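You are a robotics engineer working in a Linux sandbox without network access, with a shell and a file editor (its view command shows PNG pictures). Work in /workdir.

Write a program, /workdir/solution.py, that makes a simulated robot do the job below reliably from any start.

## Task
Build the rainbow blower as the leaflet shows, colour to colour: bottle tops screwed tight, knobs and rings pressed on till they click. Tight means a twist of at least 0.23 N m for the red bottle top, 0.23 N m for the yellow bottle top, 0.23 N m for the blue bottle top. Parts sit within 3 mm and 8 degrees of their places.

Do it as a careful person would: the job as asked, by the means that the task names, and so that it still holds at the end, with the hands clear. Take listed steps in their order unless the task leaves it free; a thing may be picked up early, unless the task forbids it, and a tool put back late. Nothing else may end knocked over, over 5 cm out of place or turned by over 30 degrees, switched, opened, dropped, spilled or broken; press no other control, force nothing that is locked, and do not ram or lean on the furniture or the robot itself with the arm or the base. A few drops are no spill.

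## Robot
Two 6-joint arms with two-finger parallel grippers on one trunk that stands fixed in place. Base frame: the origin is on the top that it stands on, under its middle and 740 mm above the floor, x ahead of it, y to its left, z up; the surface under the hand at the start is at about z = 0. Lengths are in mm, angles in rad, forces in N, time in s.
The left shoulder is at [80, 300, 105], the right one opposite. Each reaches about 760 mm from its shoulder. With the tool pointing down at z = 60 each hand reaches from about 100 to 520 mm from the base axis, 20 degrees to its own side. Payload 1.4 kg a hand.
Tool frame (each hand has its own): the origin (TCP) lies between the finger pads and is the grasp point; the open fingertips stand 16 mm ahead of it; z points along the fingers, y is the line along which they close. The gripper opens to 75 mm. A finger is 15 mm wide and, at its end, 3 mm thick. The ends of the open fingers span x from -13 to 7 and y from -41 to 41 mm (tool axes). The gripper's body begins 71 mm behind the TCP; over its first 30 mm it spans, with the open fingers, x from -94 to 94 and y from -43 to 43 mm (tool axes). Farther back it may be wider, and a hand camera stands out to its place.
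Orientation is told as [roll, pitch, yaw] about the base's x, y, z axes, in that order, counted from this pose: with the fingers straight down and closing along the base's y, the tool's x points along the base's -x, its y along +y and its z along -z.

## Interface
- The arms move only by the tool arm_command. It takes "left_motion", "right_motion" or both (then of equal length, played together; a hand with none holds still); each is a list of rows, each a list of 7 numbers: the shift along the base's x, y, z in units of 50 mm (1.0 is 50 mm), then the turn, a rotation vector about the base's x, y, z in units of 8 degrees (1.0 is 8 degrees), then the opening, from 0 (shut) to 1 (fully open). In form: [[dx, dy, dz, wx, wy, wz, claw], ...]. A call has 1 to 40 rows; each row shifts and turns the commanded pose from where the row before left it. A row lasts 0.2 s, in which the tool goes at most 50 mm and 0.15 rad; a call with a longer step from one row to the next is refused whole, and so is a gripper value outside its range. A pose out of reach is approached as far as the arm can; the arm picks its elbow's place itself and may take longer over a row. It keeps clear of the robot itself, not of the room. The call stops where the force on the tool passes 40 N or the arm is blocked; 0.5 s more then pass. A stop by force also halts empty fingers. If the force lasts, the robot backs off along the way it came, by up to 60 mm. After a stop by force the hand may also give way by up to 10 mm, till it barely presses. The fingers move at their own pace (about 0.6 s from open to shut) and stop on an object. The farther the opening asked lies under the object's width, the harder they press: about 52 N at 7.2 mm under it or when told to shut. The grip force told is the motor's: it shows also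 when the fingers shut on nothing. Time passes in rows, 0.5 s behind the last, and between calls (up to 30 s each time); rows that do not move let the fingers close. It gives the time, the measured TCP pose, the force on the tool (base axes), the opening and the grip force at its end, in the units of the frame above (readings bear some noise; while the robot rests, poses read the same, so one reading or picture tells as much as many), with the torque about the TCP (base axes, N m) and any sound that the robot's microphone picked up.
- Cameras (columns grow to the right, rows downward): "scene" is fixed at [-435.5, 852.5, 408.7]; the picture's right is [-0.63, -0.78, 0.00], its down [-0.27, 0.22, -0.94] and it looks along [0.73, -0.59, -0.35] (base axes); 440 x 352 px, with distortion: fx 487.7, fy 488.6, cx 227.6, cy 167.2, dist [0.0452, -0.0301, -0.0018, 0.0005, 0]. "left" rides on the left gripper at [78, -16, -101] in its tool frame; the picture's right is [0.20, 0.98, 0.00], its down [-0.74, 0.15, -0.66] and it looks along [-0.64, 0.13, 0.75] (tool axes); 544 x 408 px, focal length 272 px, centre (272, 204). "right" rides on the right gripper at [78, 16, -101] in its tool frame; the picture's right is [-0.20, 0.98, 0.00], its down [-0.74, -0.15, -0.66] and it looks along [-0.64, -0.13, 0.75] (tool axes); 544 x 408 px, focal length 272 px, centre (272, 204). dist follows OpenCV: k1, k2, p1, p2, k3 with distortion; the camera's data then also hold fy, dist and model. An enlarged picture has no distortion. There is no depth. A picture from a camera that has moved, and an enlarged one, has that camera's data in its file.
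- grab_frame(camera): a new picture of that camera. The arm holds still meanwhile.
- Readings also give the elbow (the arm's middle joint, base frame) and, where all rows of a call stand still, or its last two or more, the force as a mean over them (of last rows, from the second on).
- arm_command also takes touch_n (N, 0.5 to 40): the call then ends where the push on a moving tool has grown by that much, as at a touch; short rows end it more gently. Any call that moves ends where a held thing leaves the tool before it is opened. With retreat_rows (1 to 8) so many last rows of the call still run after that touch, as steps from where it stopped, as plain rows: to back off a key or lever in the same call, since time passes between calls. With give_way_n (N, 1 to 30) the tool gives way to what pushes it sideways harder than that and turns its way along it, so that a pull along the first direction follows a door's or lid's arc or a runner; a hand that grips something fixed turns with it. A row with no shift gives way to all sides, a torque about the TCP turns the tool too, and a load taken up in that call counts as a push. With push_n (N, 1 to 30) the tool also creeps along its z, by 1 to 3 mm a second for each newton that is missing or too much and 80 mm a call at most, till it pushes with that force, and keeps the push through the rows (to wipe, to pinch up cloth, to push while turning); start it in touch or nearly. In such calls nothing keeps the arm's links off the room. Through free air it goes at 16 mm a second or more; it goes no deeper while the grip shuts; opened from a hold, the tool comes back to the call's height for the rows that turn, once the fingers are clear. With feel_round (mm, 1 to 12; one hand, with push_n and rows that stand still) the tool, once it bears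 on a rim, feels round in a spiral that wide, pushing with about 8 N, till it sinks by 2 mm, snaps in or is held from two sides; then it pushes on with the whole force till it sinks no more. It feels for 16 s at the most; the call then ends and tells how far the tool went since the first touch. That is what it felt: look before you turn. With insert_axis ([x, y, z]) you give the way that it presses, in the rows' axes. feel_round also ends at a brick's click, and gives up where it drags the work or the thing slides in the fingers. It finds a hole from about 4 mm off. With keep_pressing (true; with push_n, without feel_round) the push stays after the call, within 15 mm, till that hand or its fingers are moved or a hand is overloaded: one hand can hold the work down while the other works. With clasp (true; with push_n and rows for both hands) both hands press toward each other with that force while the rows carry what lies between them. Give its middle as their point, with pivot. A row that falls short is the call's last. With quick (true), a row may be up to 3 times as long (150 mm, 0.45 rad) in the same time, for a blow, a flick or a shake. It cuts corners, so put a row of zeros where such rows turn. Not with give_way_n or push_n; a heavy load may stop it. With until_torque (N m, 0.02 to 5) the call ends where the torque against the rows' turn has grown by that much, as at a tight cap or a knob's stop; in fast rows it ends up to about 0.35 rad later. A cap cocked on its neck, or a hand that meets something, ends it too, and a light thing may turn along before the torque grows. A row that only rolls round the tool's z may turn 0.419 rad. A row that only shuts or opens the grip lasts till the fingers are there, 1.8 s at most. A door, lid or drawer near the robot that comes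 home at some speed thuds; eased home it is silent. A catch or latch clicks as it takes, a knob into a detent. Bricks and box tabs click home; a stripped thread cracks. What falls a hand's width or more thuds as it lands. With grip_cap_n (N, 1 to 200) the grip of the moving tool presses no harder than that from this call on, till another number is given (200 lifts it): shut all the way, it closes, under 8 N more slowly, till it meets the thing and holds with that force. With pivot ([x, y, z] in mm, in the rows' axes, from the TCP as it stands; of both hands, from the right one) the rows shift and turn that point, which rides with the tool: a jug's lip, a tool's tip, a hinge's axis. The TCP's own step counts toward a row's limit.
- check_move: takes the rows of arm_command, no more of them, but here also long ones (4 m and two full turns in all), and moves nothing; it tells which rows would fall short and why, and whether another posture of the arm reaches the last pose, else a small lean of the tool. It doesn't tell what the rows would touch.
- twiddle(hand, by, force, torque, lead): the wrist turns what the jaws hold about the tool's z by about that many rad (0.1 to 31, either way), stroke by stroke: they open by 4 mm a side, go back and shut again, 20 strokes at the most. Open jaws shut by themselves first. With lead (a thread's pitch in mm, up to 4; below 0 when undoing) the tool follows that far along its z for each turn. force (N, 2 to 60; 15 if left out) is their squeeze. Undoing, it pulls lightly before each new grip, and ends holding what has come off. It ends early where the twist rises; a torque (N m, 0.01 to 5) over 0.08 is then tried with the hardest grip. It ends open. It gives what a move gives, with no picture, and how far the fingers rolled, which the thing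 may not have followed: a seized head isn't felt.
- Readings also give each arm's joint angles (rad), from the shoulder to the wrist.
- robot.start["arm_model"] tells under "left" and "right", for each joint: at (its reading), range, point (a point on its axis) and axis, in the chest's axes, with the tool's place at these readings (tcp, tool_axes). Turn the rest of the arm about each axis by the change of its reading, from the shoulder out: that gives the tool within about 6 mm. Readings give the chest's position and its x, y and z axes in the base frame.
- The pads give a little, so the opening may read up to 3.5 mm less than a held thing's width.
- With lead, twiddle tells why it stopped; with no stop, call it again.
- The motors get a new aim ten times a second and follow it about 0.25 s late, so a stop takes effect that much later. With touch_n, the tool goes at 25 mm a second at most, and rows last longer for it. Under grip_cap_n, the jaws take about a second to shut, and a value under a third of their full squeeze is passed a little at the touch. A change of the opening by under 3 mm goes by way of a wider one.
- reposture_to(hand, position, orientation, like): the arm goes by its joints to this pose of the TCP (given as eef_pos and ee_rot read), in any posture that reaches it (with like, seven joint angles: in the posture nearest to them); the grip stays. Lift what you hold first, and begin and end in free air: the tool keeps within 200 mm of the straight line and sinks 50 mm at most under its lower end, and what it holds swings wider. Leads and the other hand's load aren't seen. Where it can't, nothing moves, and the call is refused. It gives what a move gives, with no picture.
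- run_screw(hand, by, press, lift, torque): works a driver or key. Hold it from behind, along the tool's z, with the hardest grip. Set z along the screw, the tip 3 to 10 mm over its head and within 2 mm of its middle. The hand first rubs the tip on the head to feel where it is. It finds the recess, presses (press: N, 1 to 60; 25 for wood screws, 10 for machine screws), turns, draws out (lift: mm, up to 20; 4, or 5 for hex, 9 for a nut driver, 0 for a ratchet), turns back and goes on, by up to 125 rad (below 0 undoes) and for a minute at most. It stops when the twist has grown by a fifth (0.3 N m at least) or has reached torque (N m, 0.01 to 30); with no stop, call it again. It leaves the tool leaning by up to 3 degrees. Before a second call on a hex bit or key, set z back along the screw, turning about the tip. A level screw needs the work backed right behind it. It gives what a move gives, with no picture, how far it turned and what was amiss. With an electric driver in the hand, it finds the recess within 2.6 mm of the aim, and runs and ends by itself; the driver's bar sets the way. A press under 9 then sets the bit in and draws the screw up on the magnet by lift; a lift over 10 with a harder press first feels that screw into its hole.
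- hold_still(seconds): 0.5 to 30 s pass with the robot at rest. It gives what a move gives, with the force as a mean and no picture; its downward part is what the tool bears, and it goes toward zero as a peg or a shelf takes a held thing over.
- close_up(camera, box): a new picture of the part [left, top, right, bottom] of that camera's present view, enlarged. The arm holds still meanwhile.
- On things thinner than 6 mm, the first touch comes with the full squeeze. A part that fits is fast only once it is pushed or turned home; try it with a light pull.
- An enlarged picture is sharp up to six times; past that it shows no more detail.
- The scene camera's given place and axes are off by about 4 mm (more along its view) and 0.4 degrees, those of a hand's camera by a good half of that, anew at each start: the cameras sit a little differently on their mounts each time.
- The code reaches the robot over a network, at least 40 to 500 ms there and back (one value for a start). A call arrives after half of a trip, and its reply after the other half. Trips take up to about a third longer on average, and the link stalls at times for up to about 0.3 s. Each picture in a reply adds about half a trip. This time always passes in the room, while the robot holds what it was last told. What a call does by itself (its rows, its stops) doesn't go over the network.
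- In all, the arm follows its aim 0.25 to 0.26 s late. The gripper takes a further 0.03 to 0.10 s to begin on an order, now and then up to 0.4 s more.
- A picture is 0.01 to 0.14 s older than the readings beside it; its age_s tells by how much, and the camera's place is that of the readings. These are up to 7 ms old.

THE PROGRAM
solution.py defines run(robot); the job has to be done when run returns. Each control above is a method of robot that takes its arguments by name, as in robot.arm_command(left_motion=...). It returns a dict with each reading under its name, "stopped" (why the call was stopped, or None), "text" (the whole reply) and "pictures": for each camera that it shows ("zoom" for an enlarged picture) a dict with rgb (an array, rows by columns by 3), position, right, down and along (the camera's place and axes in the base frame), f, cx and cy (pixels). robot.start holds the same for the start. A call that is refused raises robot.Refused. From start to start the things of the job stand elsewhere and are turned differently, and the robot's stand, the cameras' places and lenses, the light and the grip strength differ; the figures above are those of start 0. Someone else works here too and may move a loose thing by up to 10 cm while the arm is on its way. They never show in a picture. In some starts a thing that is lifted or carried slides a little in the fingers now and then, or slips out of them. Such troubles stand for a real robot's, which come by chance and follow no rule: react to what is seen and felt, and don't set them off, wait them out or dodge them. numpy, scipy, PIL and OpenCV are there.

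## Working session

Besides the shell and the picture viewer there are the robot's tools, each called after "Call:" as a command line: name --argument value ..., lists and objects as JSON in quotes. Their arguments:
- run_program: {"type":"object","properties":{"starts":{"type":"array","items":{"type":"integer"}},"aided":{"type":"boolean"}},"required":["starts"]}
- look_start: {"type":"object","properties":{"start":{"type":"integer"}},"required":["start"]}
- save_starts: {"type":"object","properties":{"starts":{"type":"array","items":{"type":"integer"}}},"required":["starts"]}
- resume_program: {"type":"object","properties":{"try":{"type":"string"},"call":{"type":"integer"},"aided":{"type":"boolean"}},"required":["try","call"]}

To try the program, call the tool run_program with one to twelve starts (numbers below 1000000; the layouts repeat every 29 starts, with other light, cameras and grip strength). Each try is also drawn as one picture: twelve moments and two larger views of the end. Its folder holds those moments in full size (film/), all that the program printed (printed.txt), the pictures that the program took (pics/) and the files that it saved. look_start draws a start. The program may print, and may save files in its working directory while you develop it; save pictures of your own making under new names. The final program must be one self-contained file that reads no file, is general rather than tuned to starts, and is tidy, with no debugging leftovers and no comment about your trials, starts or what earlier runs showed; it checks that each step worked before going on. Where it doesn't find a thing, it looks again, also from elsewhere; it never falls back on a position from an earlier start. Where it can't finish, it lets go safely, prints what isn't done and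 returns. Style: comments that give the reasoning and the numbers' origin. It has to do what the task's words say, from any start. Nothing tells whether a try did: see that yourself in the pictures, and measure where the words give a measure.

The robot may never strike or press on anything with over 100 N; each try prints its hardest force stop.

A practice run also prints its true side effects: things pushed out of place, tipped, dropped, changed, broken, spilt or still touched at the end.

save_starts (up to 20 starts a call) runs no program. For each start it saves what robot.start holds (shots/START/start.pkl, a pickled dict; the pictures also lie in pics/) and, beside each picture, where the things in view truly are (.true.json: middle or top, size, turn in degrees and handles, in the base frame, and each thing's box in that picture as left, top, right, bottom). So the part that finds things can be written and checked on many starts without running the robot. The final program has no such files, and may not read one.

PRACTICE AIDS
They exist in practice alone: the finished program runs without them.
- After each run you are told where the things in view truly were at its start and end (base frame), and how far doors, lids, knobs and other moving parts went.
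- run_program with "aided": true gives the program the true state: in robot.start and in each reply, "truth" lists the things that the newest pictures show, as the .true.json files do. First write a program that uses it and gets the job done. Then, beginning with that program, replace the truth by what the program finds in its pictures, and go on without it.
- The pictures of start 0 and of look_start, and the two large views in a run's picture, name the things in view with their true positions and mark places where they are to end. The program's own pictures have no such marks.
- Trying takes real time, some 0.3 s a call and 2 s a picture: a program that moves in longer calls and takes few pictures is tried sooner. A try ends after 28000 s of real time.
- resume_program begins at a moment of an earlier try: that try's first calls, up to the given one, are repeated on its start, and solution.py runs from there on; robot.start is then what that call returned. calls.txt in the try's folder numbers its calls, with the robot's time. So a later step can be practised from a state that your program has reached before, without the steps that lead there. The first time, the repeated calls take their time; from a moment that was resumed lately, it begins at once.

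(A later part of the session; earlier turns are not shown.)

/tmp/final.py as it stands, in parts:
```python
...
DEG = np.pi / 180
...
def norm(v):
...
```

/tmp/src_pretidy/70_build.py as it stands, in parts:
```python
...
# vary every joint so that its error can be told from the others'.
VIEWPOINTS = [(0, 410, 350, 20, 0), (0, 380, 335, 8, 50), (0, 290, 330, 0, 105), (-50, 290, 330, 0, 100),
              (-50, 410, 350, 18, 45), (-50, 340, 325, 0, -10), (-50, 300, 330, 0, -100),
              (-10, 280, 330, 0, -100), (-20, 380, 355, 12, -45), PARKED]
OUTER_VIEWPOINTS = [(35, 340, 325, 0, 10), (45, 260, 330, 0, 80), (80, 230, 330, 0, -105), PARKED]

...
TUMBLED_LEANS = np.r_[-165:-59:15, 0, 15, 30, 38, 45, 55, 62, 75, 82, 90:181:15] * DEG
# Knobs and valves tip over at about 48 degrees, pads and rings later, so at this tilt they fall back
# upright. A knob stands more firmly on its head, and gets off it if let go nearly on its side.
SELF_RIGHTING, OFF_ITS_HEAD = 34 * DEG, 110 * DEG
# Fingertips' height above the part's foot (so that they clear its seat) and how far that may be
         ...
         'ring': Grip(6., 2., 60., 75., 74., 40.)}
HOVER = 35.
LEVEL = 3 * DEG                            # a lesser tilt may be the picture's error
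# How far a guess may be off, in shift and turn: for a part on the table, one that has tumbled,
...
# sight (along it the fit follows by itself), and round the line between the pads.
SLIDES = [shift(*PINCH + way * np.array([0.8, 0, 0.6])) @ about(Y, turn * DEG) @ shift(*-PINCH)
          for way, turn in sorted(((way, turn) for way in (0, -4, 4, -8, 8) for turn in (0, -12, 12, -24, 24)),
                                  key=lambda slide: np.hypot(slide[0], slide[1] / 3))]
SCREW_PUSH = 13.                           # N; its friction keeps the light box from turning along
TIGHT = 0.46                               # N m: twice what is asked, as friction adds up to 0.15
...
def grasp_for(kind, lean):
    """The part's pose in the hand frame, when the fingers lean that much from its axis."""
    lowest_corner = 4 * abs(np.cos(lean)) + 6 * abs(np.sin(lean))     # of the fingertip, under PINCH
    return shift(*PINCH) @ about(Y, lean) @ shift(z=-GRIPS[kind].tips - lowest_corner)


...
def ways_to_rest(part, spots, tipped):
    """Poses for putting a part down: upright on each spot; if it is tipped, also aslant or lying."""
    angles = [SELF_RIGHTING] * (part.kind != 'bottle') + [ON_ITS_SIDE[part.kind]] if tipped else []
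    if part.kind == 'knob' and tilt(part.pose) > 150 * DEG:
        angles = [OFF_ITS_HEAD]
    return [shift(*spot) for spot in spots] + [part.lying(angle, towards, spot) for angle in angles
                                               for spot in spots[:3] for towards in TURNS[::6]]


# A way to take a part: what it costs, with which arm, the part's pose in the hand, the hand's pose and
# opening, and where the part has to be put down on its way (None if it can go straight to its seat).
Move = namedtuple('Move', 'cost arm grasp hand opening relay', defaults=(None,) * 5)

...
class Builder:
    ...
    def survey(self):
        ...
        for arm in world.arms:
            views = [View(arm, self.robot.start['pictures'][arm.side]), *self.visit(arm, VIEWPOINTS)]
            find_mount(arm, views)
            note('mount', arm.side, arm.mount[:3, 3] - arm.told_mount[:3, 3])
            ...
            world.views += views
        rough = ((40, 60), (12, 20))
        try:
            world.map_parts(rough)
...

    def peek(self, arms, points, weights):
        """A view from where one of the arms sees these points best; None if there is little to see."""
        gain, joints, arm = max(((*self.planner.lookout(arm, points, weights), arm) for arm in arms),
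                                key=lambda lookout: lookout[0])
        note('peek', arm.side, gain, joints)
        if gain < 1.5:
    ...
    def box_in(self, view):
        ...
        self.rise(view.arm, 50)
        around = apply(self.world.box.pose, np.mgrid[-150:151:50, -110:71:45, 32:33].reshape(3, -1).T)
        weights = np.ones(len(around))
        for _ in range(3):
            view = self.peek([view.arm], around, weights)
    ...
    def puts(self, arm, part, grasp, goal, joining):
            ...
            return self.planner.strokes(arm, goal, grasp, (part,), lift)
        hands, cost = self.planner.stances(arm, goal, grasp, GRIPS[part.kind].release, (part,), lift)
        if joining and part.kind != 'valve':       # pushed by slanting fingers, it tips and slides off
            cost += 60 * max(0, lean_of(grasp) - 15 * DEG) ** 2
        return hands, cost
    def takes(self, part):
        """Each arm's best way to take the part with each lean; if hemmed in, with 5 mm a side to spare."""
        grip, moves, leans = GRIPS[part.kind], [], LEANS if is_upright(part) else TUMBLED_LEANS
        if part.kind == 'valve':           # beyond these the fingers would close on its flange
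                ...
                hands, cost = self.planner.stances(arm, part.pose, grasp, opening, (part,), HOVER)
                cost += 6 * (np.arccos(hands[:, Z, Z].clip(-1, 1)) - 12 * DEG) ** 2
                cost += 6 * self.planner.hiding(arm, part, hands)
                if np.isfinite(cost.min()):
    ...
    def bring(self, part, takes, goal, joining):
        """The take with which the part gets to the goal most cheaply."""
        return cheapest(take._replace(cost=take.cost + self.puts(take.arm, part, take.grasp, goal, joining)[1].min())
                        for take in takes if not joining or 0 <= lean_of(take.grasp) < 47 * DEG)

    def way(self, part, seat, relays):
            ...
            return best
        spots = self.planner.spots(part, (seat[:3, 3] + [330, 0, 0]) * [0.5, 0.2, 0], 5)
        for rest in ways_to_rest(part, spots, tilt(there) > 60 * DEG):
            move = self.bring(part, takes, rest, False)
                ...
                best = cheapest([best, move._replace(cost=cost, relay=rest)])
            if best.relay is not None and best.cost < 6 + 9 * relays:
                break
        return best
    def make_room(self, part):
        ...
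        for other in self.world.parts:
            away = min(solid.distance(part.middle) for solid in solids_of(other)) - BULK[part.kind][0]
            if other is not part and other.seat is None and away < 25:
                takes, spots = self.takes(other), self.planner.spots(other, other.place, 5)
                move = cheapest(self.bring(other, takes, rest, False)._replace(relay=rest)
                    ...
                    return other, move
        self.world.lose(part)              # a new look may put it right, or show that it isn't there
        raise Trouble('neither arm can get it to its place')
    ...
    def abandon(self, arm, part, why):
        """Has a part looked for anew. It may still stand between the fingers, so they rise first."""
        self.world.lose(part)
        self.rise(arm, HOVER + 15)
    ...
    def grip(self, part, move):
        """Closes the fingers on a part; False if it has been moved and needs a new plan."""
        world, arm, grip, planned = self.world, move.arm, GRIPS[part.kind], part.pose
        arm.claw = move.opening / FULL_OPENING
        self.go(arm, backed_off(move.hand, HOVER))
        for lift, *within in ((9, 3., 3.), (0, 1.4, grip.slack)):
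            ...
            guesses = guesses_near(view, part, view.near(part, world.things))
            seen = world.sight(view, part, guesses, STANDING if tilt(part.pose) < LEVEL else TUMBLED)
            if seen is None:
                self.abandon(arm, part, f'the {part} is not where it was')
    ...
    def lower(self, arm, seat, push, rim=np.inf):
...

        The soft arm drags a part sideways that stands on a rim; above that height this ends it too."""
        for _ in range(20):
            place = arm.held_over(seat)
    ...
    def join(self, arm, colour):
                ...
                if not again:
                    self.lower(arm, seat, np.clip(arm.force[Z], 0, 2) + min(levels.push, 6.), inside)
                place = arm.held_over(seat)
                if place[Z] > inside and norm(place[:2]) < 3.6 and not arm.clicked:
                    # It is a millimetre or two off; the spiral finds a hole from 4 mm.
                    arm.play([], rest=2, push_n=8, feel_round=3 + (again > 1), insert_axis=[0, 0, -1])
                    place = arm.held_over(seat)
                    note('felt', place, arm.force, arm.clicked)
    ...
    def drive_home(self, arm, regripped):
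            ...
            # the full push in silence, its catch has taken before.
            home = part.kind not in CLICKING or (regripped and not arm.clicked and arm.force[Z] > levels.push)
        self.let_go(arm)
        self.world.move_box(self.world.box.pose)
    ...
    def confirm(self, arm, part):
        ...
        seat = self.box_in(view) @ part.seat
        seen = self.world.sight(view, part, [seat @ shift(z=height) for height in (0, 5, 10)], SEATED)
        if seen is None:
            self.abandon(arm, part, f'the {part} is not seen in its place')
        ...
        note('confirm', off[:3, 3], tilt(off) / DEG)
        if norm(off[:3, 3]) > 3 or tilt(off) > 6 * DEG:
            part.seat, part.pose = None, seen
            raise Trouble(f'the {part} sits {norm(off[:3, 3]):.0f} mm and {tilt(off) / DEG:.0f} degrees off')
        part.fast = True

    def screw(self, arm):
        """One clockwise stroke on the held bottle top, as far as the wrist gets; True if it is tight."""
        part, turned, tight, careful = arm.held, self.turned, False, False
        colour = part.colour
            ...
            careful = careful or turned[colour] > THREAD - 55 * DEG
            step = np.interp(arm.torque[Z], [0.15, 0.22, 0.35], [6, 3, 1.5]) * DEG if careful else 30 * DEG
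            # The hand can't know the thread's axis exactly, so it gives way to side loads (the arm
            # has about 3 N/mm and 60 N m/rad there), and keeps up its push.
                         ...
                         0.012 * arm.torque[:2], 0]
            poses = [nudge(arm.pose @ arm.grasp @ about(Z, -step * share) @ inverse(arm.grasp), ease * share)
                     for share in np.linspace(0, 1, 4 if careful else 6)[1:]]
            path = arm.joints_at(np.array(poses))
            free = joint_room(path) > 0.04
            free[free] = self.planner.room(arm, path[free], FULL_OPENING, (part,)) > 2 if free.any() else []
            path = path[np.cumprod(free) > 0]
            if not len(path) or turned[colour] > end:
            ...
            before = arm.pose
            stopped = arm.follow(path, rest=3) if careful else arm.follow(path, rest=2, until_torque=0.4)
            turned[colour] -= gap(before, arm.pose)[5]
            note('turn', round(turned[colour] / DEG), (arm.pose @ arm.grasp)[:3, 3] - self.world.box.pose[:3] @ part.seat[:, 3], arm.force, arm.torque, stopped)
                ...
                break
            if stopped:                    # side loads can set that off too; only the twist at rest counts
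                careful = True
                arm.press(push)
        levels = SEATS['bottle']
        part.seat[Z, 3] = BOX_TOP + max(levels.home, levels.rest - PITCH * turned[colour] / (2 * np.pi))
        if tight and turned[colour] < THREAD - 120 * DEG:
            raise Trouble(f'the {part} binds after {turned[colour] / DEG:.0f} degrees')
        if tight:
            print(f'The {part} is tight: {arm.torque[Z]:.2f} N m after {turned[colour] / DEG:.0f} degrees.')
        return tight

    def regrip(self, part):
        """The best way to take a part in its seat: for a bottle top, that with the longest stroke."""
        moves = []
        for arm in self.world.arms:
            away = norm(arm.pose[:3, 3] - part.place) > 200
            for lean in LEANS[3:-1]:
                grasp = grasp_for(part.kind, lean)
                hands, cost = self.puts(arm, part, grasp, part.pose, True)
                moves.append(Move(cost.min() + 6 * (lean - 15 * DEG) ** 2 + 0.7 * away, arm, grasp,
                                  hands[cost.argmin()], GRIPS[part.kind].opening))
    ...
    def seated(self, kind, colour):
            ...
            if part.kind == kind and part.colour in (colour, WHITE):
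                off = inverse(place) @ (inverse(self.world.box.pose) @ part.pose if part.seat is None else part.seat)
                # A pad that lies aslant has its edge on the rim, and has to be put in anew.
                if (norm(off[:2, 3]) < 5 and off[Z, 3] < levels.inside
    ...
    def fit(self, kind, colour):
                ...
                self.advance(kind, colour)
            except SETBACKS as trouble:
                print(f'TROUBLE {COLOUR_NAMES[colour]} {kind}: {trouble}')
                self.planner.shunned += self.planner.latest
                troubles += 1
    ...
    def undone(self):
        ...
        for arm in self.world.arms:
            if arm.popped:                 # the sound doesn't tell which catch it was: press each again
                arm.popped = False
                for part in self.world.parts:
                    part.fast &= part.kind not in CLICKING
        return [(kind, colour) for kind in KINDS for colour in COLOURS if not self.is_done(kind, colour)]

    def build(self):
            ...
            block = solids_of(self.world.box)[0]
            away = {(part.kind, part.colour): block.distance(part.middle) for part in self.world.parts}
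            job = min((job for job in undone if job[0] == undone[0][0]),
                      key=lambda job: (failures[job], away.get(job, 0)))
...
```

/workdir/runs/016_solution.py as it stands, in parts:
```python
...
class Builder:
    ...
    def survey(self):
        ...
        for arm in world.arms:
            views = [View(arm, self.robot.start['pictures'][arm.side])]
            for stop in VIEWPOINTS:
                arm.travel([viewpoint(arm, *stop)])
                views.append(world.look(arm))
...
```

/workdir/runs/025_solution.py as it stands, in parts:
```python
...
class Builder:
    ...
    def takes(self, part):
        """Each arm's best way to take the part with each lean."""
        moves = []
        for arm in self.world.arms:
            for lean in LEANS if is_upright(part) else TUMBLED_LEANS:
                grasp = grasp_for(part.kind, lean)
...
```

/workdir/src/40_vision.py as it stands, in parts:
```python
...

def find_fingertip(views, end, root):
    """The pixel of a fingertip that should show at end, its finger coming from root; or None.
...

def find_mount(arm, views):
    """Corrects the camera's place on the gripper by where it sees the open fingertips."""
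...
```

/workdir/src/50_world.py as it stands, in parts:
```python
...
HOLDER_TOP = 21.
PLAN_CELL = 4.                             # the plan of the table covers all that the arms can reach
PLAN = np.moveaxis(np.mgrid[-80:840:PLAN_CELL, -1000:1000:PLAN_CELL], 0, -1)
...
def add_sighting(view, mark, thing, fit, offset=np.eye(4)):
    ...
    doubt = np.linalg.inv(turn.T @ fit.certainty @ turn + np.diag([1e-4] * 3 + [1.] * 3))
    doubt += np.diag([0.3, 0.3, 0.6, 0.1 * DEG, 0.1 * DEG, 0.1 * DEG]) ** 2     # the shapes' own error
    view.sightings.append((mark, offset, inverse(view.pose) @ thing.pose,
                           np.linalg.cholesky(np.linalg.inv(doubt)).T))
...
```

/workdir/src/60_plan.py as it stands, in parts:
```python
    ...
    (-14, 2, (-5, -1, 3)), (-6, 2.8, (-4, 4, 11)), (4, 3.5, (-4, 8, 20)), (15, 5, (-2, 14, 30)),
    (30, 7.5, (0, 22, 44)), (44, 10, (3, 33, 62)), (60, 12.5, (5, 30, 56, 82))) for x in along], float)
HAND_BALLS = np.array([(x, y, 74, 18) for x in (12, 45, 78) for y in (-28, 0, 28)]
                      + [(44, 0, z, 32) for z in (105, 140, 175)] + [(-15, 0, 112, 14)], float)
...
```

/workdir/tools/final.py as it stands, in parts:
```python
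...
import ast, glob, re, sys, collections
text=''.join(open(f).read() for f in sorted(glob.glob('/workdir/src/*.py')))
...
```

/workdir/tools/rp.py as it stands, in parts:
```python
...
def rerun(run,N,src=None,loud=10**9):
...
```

```bash
cd /workdir && python3 - <<'E'
exec(open('tools/sub.py').read())
sub('src/50_world.py',
'''# the plan of the table covers all that the arms can reach''', '''# the table's plan covers all that the arms can reach''',
'''    doubt += np.diag([0.3, 0.3, 0.6, 0.1 * DEG, 0.1 * DEG, 0.1 * DEG]) ** 2     # the shapes' own error
''', '''    doubt += np.diag([0.3, 0.3, 0.6] + [0.1 * DEG] * 3) ** 2       # the shapes' own error
''')
sub('src/60_plan.py',
'''    (30, 7.5, (0, 22, 44)), (44, 10, (3, 33, 62)), (60, 12.5, (5, 30, 56, 82))) for x in along], float)
''', '''    (30, 7.5, (0, 22, 44)), (44, 10, (3, 33, 62)), (60, 12.5, (5, 30, 56, 82))) for x in along])
''')
sub('src/70_build.py',
'''VIEWPOINTS = [(0, 410, 350, 20, 0), (0, 380, 335, 8, 50), (0, 290, 330, 0, 105), (-50, 290, 330, 0, 100),
              (-50, 410, 350, 18, 45), (-50, 340, 325, 0, -10), (-50, 300, 330, 0, -100),
              (-10, 280, 330, 0, -100), (-20, 380, 355, 12, -45), PARKED]
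''', '''VIEWPOINTS = [(0, 410, 350, 20, 0), (0, 380, 335, 8, 50), (0, 290, 330, 0, 105),
              (-50, 290, 330, 0, 100), (-50, 410, 350, 18, 45), (-50, 340, 325, 0, -10),
              (-50, 300, 330, 0, -100), (-10, 280, 330, 0, -100), (-20, 380, 355, 12, -45), PARKED]
''',
'''# Knobs and valves tip over at about 48 degrees, pads and rings later, so at this tilt they fall back
# upright. A knob stands more firmly on its head, and gets off it if let go nearly on its side.
''', '''# Knobs and valves tip over at about 48 degrees, pads and rings later, so at this tilt they fall
# back upright. A knob stands more firmly on its head, and gets off it if let go nearly on its side.
''',
'''HOVER = 35.
''', '''HOVER = 35.                                # how far above a grasp the free moves begin and end
''',
'''SLIDES = [shift(*PINCH + way * np.array([0.8, 0, 0.6])) @ about(Y, turn * DEG) @ shift(*-PINCH)
          for way, turn in sorted(((way, turn) for way in (0, -4, 4, -8, 8) for turn in (0, -12, 12, -24, 24)),
                                  key=lambda slide: np.hypot(slide[0], slide[1] / 3))]
''', '''SLIDES = [shift(*PINCH + way * np.array([0.8, 0, 0.6])) @ about(Y, turn * DEG) @ shift(*-PINCH)
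          for way, turn in sorted(product((0, -4, 4, -8, 8), (0, -12, 12, -24, 24)),
                                  key=lambda slide: np.hypot(slide[0], slide[1] / 3))]
''',
'''    lowest_corner = 4 * abs(np.cos(lean)) + 6 * abs(np.sin(lean))     # of the fingertip, under PINCH
    return shift(*PINCH) @ about(Y, lean) @ shift(z=-GRIPS[kind].tips - lowest_corner)
''', '''    corner = 4 * abs(np.cos(lean)) + 6 * abs(np.sin(lean))     # the fingertip's lowest, under PINCH
    return shift(*PINCH) @ about(Y, lean) @ shift(z=-GRIPS[kind].tips - corner)
''',
'''    """Poses for putting a part down: upright on each spot; if it is tipped, also aslant or lying."""
    angles = [SELF_RIGHTING] * (part.kind != 'bottle') + [ON_ITS_SIDE[part.kind]] if tipped else []
    if part.kind == 'knob' and tilt(part.pose) > 150 * DEG:
        angles = [OFF_ITS_HEAD]
    return [shift(*spot) for spot in spots] + [part.lying(angle, towards, spot) for angle in angles
                                               for spot in spots[:3] for towards in TURNS[::6]]
''', '''    """Poses for putting a part down: upright on each spot; if tipped, also aslant or lying."""
    angles = [SELF_RIGHTING] * (part.kind != 'bottle') + [ON_ITS_SIDE[part.kind]] if tipped else []
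    if part.kind == 'knob' and tilt(part.pose) > 150 * DEG:
        angles = [OFF_ITS_HEAD]
    return [shift(*spot) for spot in spots] + [
        part.lying(angle, way, spot) for angle, spot, way in product(angles, spots[:3], TURNS[::6])]
''',
'''# A way to take a part: what it costs, with which arm, the part's pose in the hand, the hand's pose and
# opening, and where the part has to be put down on its way (None if it can go straight to its seat).
''', '''# A way to take a part: its cost, the arm, the part's pose in the hand, the hand's pose and opening,
# and where the part has to be put down on its way (None if it can go straight to its seat).
''',
'''            views = [View(arm, self.robot.start['pictures'][arm.side]), *self.visit(arm, VIEWPOINTS)]
''', '''            views = [View(arm, self.robot.start['pictures'][arm.side])]
            views += self.visit(arm, VIEWPOINTS)
''',
'''        rough = ((40, 60), (12, 20))
''', '''        rough = ((40, 60), (12, 20))       # a wrist that is 6 degrees off misplaces things by 60 mm
''',
'''        """A view from where one of the arms sees these points best; None if there is little to see."""
        gain, joints, arm = max(((*self.planner.lookout(arm, points, weights), arm) for arm in arms),
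                                key=lambda lookout: lookout[0])
''', '''        """A view from where one of the arms sees these points best; None if it shows few."""
        lookouts = [(*self.planner.lookout(arm, points, weights), arm) for arm in arms]
        gain, joints, arm = max(lookouts, key=lambda lookout: lookout[0])
''',
'''        around = apply(self.world.box.pose, np.mgrid[-150:151:50, -110:71:45, 32:33].reshape(3, -1).T)
        weights = np.ones(len(around))
''', '''        grid = np.mgrid[-150:151:50, -110:71:45, BOX_TOP:BOX_TOP + 1].reshape(3, -1).T
        around, weights = apply(self.world.box.pose, grid), np.ones(len(grid))
''',
'''        hands, cost = self.planner.stances(arm, goal, grasp, GRIPS[part.kind].release, (part,), lift)
        if joining and part.kind != 'valve':       # pushed by slanting fingers, it tips and slides off
''', '''        opening = GRIPS[part.kind].release
        hands, cost = self.planner.stances(arm, goal, grasp, opening, (part,), lift)
        if joining and part.kind != 'valve':       # pushed by slanting fingers, it tips and slides
''',
'''        """Each arm's best way to take the part with each lean; if hemmed in, with 5 mm a side to spare."""
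''', '''        """Each arm's best way to take the part with each lean.

        The fingers open less (5 mm a side) only if the part is too hemmed in for more."""
''',
'''                cost += 6 * (np.arccos(hands[:, Z, Z].clip(-1, 1)) - 12 * DEG) ** 2
''', '''                slant = np.arccos(hands[:, Z, Z].clip(-1, 1))
                cost += 6 * (slant - 12 * DEG) ** 2        # a little lean shows the part's side too
''',
'''        return cheapest(take._replace(cost=take.cost + self.puts(take.arm, part, take.grasp, goal, joining)[1].min())
                        for take in takes if not joining or 0 <= lean_of(take.grasp) < 47 * DEG)
''', '''        moves = []
        for take in takes:
            if not joining or 0 <= lean_of(take.grasp) < 47 * DEG:     # the camera must see the seat
                put = self.puts(take.arm, part, take.grasp, goal, joining)[1].min()
                moves.append(take._replace(cost=take.cost + put))
        return cheapest(moves)
'''.replace("     # the camera must see the seat", "    # the camera must see the seat"),
'''        spots = self.planner.spots(part, (seat[:3, 3] + [330, 0, 0]) * [0.5, 0.2, 0], 5)
''', '''        midway = (seat[:3, 3] + [330, 0, 0]) * [0.5, 0.2, 0]       # where both arms reach well
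        spots = self.planner.spots(part, midway, 5)
''',
'''            if best.relay is not None and best.cost < 6 + 9 * relays:
''', '''            if best.relay is not None and best.cost < 6 + 9 * relays:      # as good as they come
''',
'''            away = min(solid.distance(part.middle) for solid in solids_of(other)) - BULK[part.kind][0]
            if other is not part and other.seat is None and away < 25:
''', '''            away = min(solid.distance(part.middle) for solid in solids_of(other))
            if other is not part and other.seat is None and away < BULK[part.kind][0] + 25:
''',
'''# a new look may put it right, or show that it isn't there''', '''# a new look may put its pose right''',
'''        """Has a part looked for anew. It may still stand between the fingers, so they rise first."""
''', '''        """Has a part looked for anew. It may stand between the fingers, so they rise first."""
''',
'''        """Closes the fingers on a part; False if it has been moved and needs a new plan."""
''', '''        """Closes the fingers on a part; False if it has been moved and needs a new plan.

        The hand comes down in two steps, each aimed by a new picture."""
''',
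'''            seen = world.sight(view, part, guesses, STANDING if tilt(part.pose) < LEVEL else TUMBLED)
''', '''            doubt = STANDING if tilt(part.pose) < LEVEL else TUMBLED
            seen = world.sight(view, part, guesses, doubt)
''',
'''        The soft arm drags a part sideways that stands on a rim; above that height this ends it too."""
''', '''        The soft arm drags a part sideways that stands on a rim; above rim this ends it too."""
''',
'''                    self.lower(arm, seat, np.clip(arm.force[Z], 0, 2) + min(levels.push, 6.), inside)
''', '''                    friction = np.clip(arm.force[Z], 0, 2)
                    self.lower(arm, seat, friction + min(levels.push, 6.), inside)
''',
'''                    arm.play([], rest=2, push_n=8, feel_round=3 + (again > 1), insert_axis=[0, 0, -1])
''', '''                    width = 3 if again < 2 else 4
                    arm.play([], rest=2, push_n=8, feel_round=width, insert_axis=[0, 0, -1])
''',
'''            home = part.kind not in CLICKING or (regripped and not arm.clicked and arm.force[Z] > levels.push)
''', '''            firm = regripped and not arm.clicked and arm.force[Z] > levels.push
            home = firm or part.kind not in CLICKING
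''',
'''        seen = self.world.sight(view, part, [seat @ shift(z=height) for height in (0, 5, 10)], SEATED)
''', '''        guesses = [seat @ shift(z=height) for height in (0, 5, 10)]
        seen = self.world.sight(view, part, guesses, SEATED)
''',
'''        if norm(off[:3, 3]) > 3 or tilt(off) > 6 * DEG:
            part.seat, part.pose = None, seen
            raise Trouble(f'the {part} sits {norm(off[:3, 3]):.0f} mm and {tilt(off) / DEG:.0f} degrees off')
''', '''        distance, degrees = norm(off[:3, 3]), tilt(off) / DEG
        if distance > 3 or degrees > 6:    # the task allows 8 degrees, and the fit may be 2 off
            part.seat, part.pose = None, seen
            raise Trouble(f'the {part} sits {distance:.0f} mm and {degrees:.0f} degrees off')
''',
'''        """One clockwise stroke on the held bottle top, as far as the wrist gets; True if it is tight."""
''', '''        """One clockwise stroke on the held bottle top, as far as the wrist gets; True if tight."""
''',
'''            step = np.interp(arm.torque[Z], [0.15, 0.22, 0.35], [6, 3, 1.5]) * DEG if careful else 30 * DEG
''', '''            degrees = np.interp(arm.torque[Z], [0.15, 0.22, 0.35], [6, 3, 1.5]) if careful else 30
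''',
'''            poses = [nudge(arm.pose @ arm.grasp @ about(Z, -step * share) @ inverse(arm.grasp), ease * share)
                     for share in np.linspace(0, 1, 4 if careful else 6)[1:]]
            path = arm.joints_at(np.array(poses))
            free = joint_room(path) > 0.04
            free[free] = self.planner.room(arm, path[free], FULL_OPENING, (part,)) > 2 if free.any() else []
''', '''            shares = np.linspace(0, 1, 4 if careful else 6)[1:]
            poses = arm.pose @ arm.grasp @ about(Z, -degrees * DEG * shares) @ inverse(arm.grasp)
            path = arm.joints_at(np.array([nudge(p, ease * k) for p, k in zip(poses, shares)]))
            free = joint_room(path) > 0.04
            if free.any():
                free[free] = self.planner.room(arm, path[free], FULL_OPENING, (part,)) > 2
''',
'''            stopped = arm.follow(path, rest=3) if careful else arm.follow(path, rest=2, until_torque=0.4)
''', '''            stopped = arm.follow(path, 3) if careful else arm.follow(path, 2, until_torque=0.4)
''',
'''            if stopped:                    # side loads can set that off too; only the twist at rest counts
''', '''            if stopped:                    # side loads set that off too; the twist at rest counts
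''',
'''        levels = SEATS['bottle']
        part.seat[Z, 3] = BOX_TOP + max(levels.home, levels.rest - PITCH * turned[colour] / (2 * np.pi))
        if tight and turned[colour] < THREAD - 120 * DEG:
            raise Trouble(f'the {part} binds after {turned[colour] / DEG:.0f} degrees')
        if tight:
            print(f'The {part} is tight: {arm.torque[Z]:.2f} N m after {turned[colour] / DEG:.0f} degrees.')
''', '''        levels, turns = SEATS['bottle'], turned[colour] / (2 * np.pi)
        part.seat[Z, 3] = BOX_TOP + max(levels.home, levels.rest - PITCH * turns)
        if tight and turned[colour] < THREAD - 120 * DEG:      # still a millimetre or more too high
            raise Trouble(f'the {part} binds after {turns:.2f} turns')
        if tight:
            print(f'The {part} is tight: {arm.torque[Z]:.2f} N m after {turns:.2f} turns.')
''',
'''        """The best way to take a part in its seat: for a bottle top, that with the longest stroke."""
''', '''        """The best way to take a part in its seat: for a bottle top, with the longest stroke."""
''',
'''                off = inverse(place) @ (inverse(self.world.box.pose) @ part.pose if part.seat is None else part.seat)
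''', '''                pose = inverse(self.world.box.pose) @ part.pose if part.seat is None else part.seat
                off = inverse(place) @ pose
''',
'''            if arm.popped:                 # the sound doesn't tell which catch it was: press each again
''', '''            if arm.popped:                 # the sound doesn't tell which catch: press each again
''',
'''        return [(kind, colour) for kind in KINDS for colour in COLOURS if not self.is_done(kind, colour)]
''', '''        return [job for job in product(KINDS, COLOURS) if not self.is_done(*job)]
''',
'''            away = {(part.kind, part.colour): block.distance(part.middle) for part in self.world.parts}
''', '''            away = {(p.kind, p.colour): block.distance(p.middle) for p in self.world.parts}
''')
E
awk 'length>100 {print FILENAME":"FNR": "$0}' src/[0-7]*.py | grep -v 'note(' | sed 's/^src\///'; python3 tools/final.py /tmp/final.py
cat > tools/same.py <<'E'
"""same.py run [N]: replays a logged run into the present src and reports where its calls differ."""
import sys,json,glob,time
import numpy as np
run=sys.argv[1]; N=int(sys.argv[2]) if len(sys.argv)>2 else 10**9
exec(open('/workdir/tools/rp.py').read())
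text=''.join(open(f).read() for f in sorted(glob.glob('/workdir/src/*.py')))
old=open(f'/workdir/runs/{run[:3]}_solution.py').read()
G={'note':lambda *a:None,'print':lambda *a:None}
exec(compile(text,'src','exec'),G)
if 'find_fingertip' not in old: exec(old[old.index('def find_mount'):].split('# -----')[0],G)
class Check(Replay):
    worst=0.
    def __getattr__(s,name):
        inner=Replay.__getattr__(s,name)
        def call(**k):
            if s.i>=len(s.L): raise Stop()
            want=s.L[s.i]['args']
            assert s.L[s.i]['call']==name and set(want)==set(k),(s.i,name,s.L[s.i]['call'],set(want),set(k))
            for a in k:
                if not isinstance(k[a],str):
                    assert np.shape(k[a])==np.shape(want[a]),(s.i,a)
                    d=abs(np.array(k[a],float)-want[a]).max(); Check.worst=max(Check.worst,d)
                    assert d<1e-2,(s.i,a,d)
            return inner(**k)
        return call
R=Check('/workdir/runs/'+run,N);t=time.time()
try: G['run'](R)
except Stop: pass
except AssertionError as e: print('DIFFERS',e)
print(run,'calls',R.i,'of',len(R.L),'worst',Check.worst,round(time.time()-t))
E
(timeout 560 python3 tools/same.py 028_start41; timeout 300 python3 tools/same.py 028_start48) & (timeout 560 python3 tools/same.py 028_start44;  timeout 300 python3 tools/same.py 028_start50); wait
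```

```text
2350 lines; over 100: 0 over 105: 0 over 110: 0
one blank before 41
028_start41 calls 831 of 831 worst 0.0 60
028_start48 calls 788 of 788 worst 0.0 53
028_start44 calls 488 of 488 worst 0.0 143
028_start50 calls 730 of 730 worst 0.0 41
```

```bash
cd /workdir && (for s in 29 30 32 33; do timeout 200 python3 tools/same.py 028_start$s; done) & (cd /workdir; for s in 36 42 43 45; do timeout 200 python3 tools/same.py 028_start$s; done); wait; cd /workdir; grep -n -i -E "trial|start [0-9]|earlier|debug|todo|hack|layout|open\(|import" /tmp/final.py; sed -n 1,45p /tmp/final.py
```

```text
028_start36 calls 723 of 723 worst 1.7159884624362576e-14 43
028_start29 calls 700 of 700 worst 1.8318679906315083e-14 45
028_start30 calls 729 of 729 worst 0.0 51
028_start42 calls 802 of 802 worst 0.0 57
028_start32 calls 732 of 732 worst 0.0 52
028_start43 calls 715 of 715 worst 0.0 52
028_start33 calls 778 of 778 worst 3.867739462037889e-14 56
028_start45 calls 749 of 749 worst 0.0 59
15:from collections import Counter, namedtuple
16:from contextlib import suppress
17:from itertools import product
19:import cv2
20:import numpy as np
21:from scipy.sparse.csgraph import dijkstra
22:from scipy.spatial.transform import Rotation
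"""Builds the rainbow blower: knobs, check valves, bottle tops, terry pads, clamp rings.

The joint readings put a hand several millimetres and degrees beside its true place, while the
parts fit within about one millimetre. So the program
  1. looks over the table with both hand cameras, fits a shape model to every part it sees, and
     works out each arm's reading errors from how these sightings agree (World);
  2. fetches the parts in the leaflet's order along paths checked against that map (Planner);
  3. measures the held part and its seat in one and the same picture, where the arm's errors
     cancel, joins them by feel, and looks again to confirm the result (Builder).

Lengths are in mm and angles in rad. A pose is a 4 x 4 matrix. The "hand frame" is the tool frame
turned over: origin at the TCP, z up the fingers, y along their closing line, x away from the
camera. A hand that points straight down and looks ahead therefore has the base's axes.
"""
from collections import Counter, namedtuple
from contextlib import suppress
from itertools import product

import cv2
import numpy as np
from scipy.sparse.csgraph import dijkstra
from scipy.spatial.transform import Rotation

X, Y, Z = 0, 1, 2
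DEG = np.pi / 180
TURNS = np.arange(0, 360, 7.5) * DEG       # once round, in the steps that the searches take
CIRCLE = np.c_[np.cos(TURNS), np.sin(TURNS), 0 * TURNS]


class Trouble(Exception):
    """A step didn't work; the text says what was seen or felt."""


SETBACKS = (Trouble, ValueError)           # numpy raises the latter if a fit has no solution


# ---------------------------------------------------------------------------------------------
# Poses
# ---------------------------------------------------------------------------------------------

def norm(v):
    return np.linalg.norm(v, axis=-1)


def unit(v):
```

```bash
cd /workdir && python3 - <<'E'
exec(open('tools/sub.py').read())
sub('src/00_head.py', '''SETBACKS = (Trouble, ValueError)           # numpy raises the latter if a fit has no solution
''', '''# What is worth another attempt. numpy and OpenCV raise the others if there is nothing to fit.
SETBACKS = (Trouble, ValueError, IndexError, cv2.error)
''')
sub('src/70_build.py', '''    except SETBACKS as trouble:
        print(f'TROUBLE Stopped: {trouble}')
''', '''    except (*SETBACKS, robot.Refused) as trouble:
        print(f'TROUBLE Stopped: {trouble}')
''')
E
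tools/mk.sh; timeout 300 python3 tools/fake.py 7 2>&1 | tail -2; python3 tools/final.py && cp solution.py runs/029_solution.py; ls runs/028_start44 | grep -v '^p0'; ls runs/028_start44/pics | head -4; sed -n '1,3p;160,163p' runs/028_start44/calls.txt | cut -c1-400
```

```text
2415 solution.py
The blower is built.
679 62.661110639572144
2351 lines; over 100: 0 over 105: 0 over 110: 0
one blank before 42
calls.txt
film
film.png
log.jsonl
out.txt
pics
printed.txt
solution.py
start.pkl
000_left.json
000_left.png
000_right.json
000_right.png
1 1.4 s arm_command
2 1.5 s grab_frame
3 3.9 s arm_command
160 229.1 s arm_command
161 232.2 s arm_command
162 233.0 s reposture_to
163 234.5 s arm_command
```

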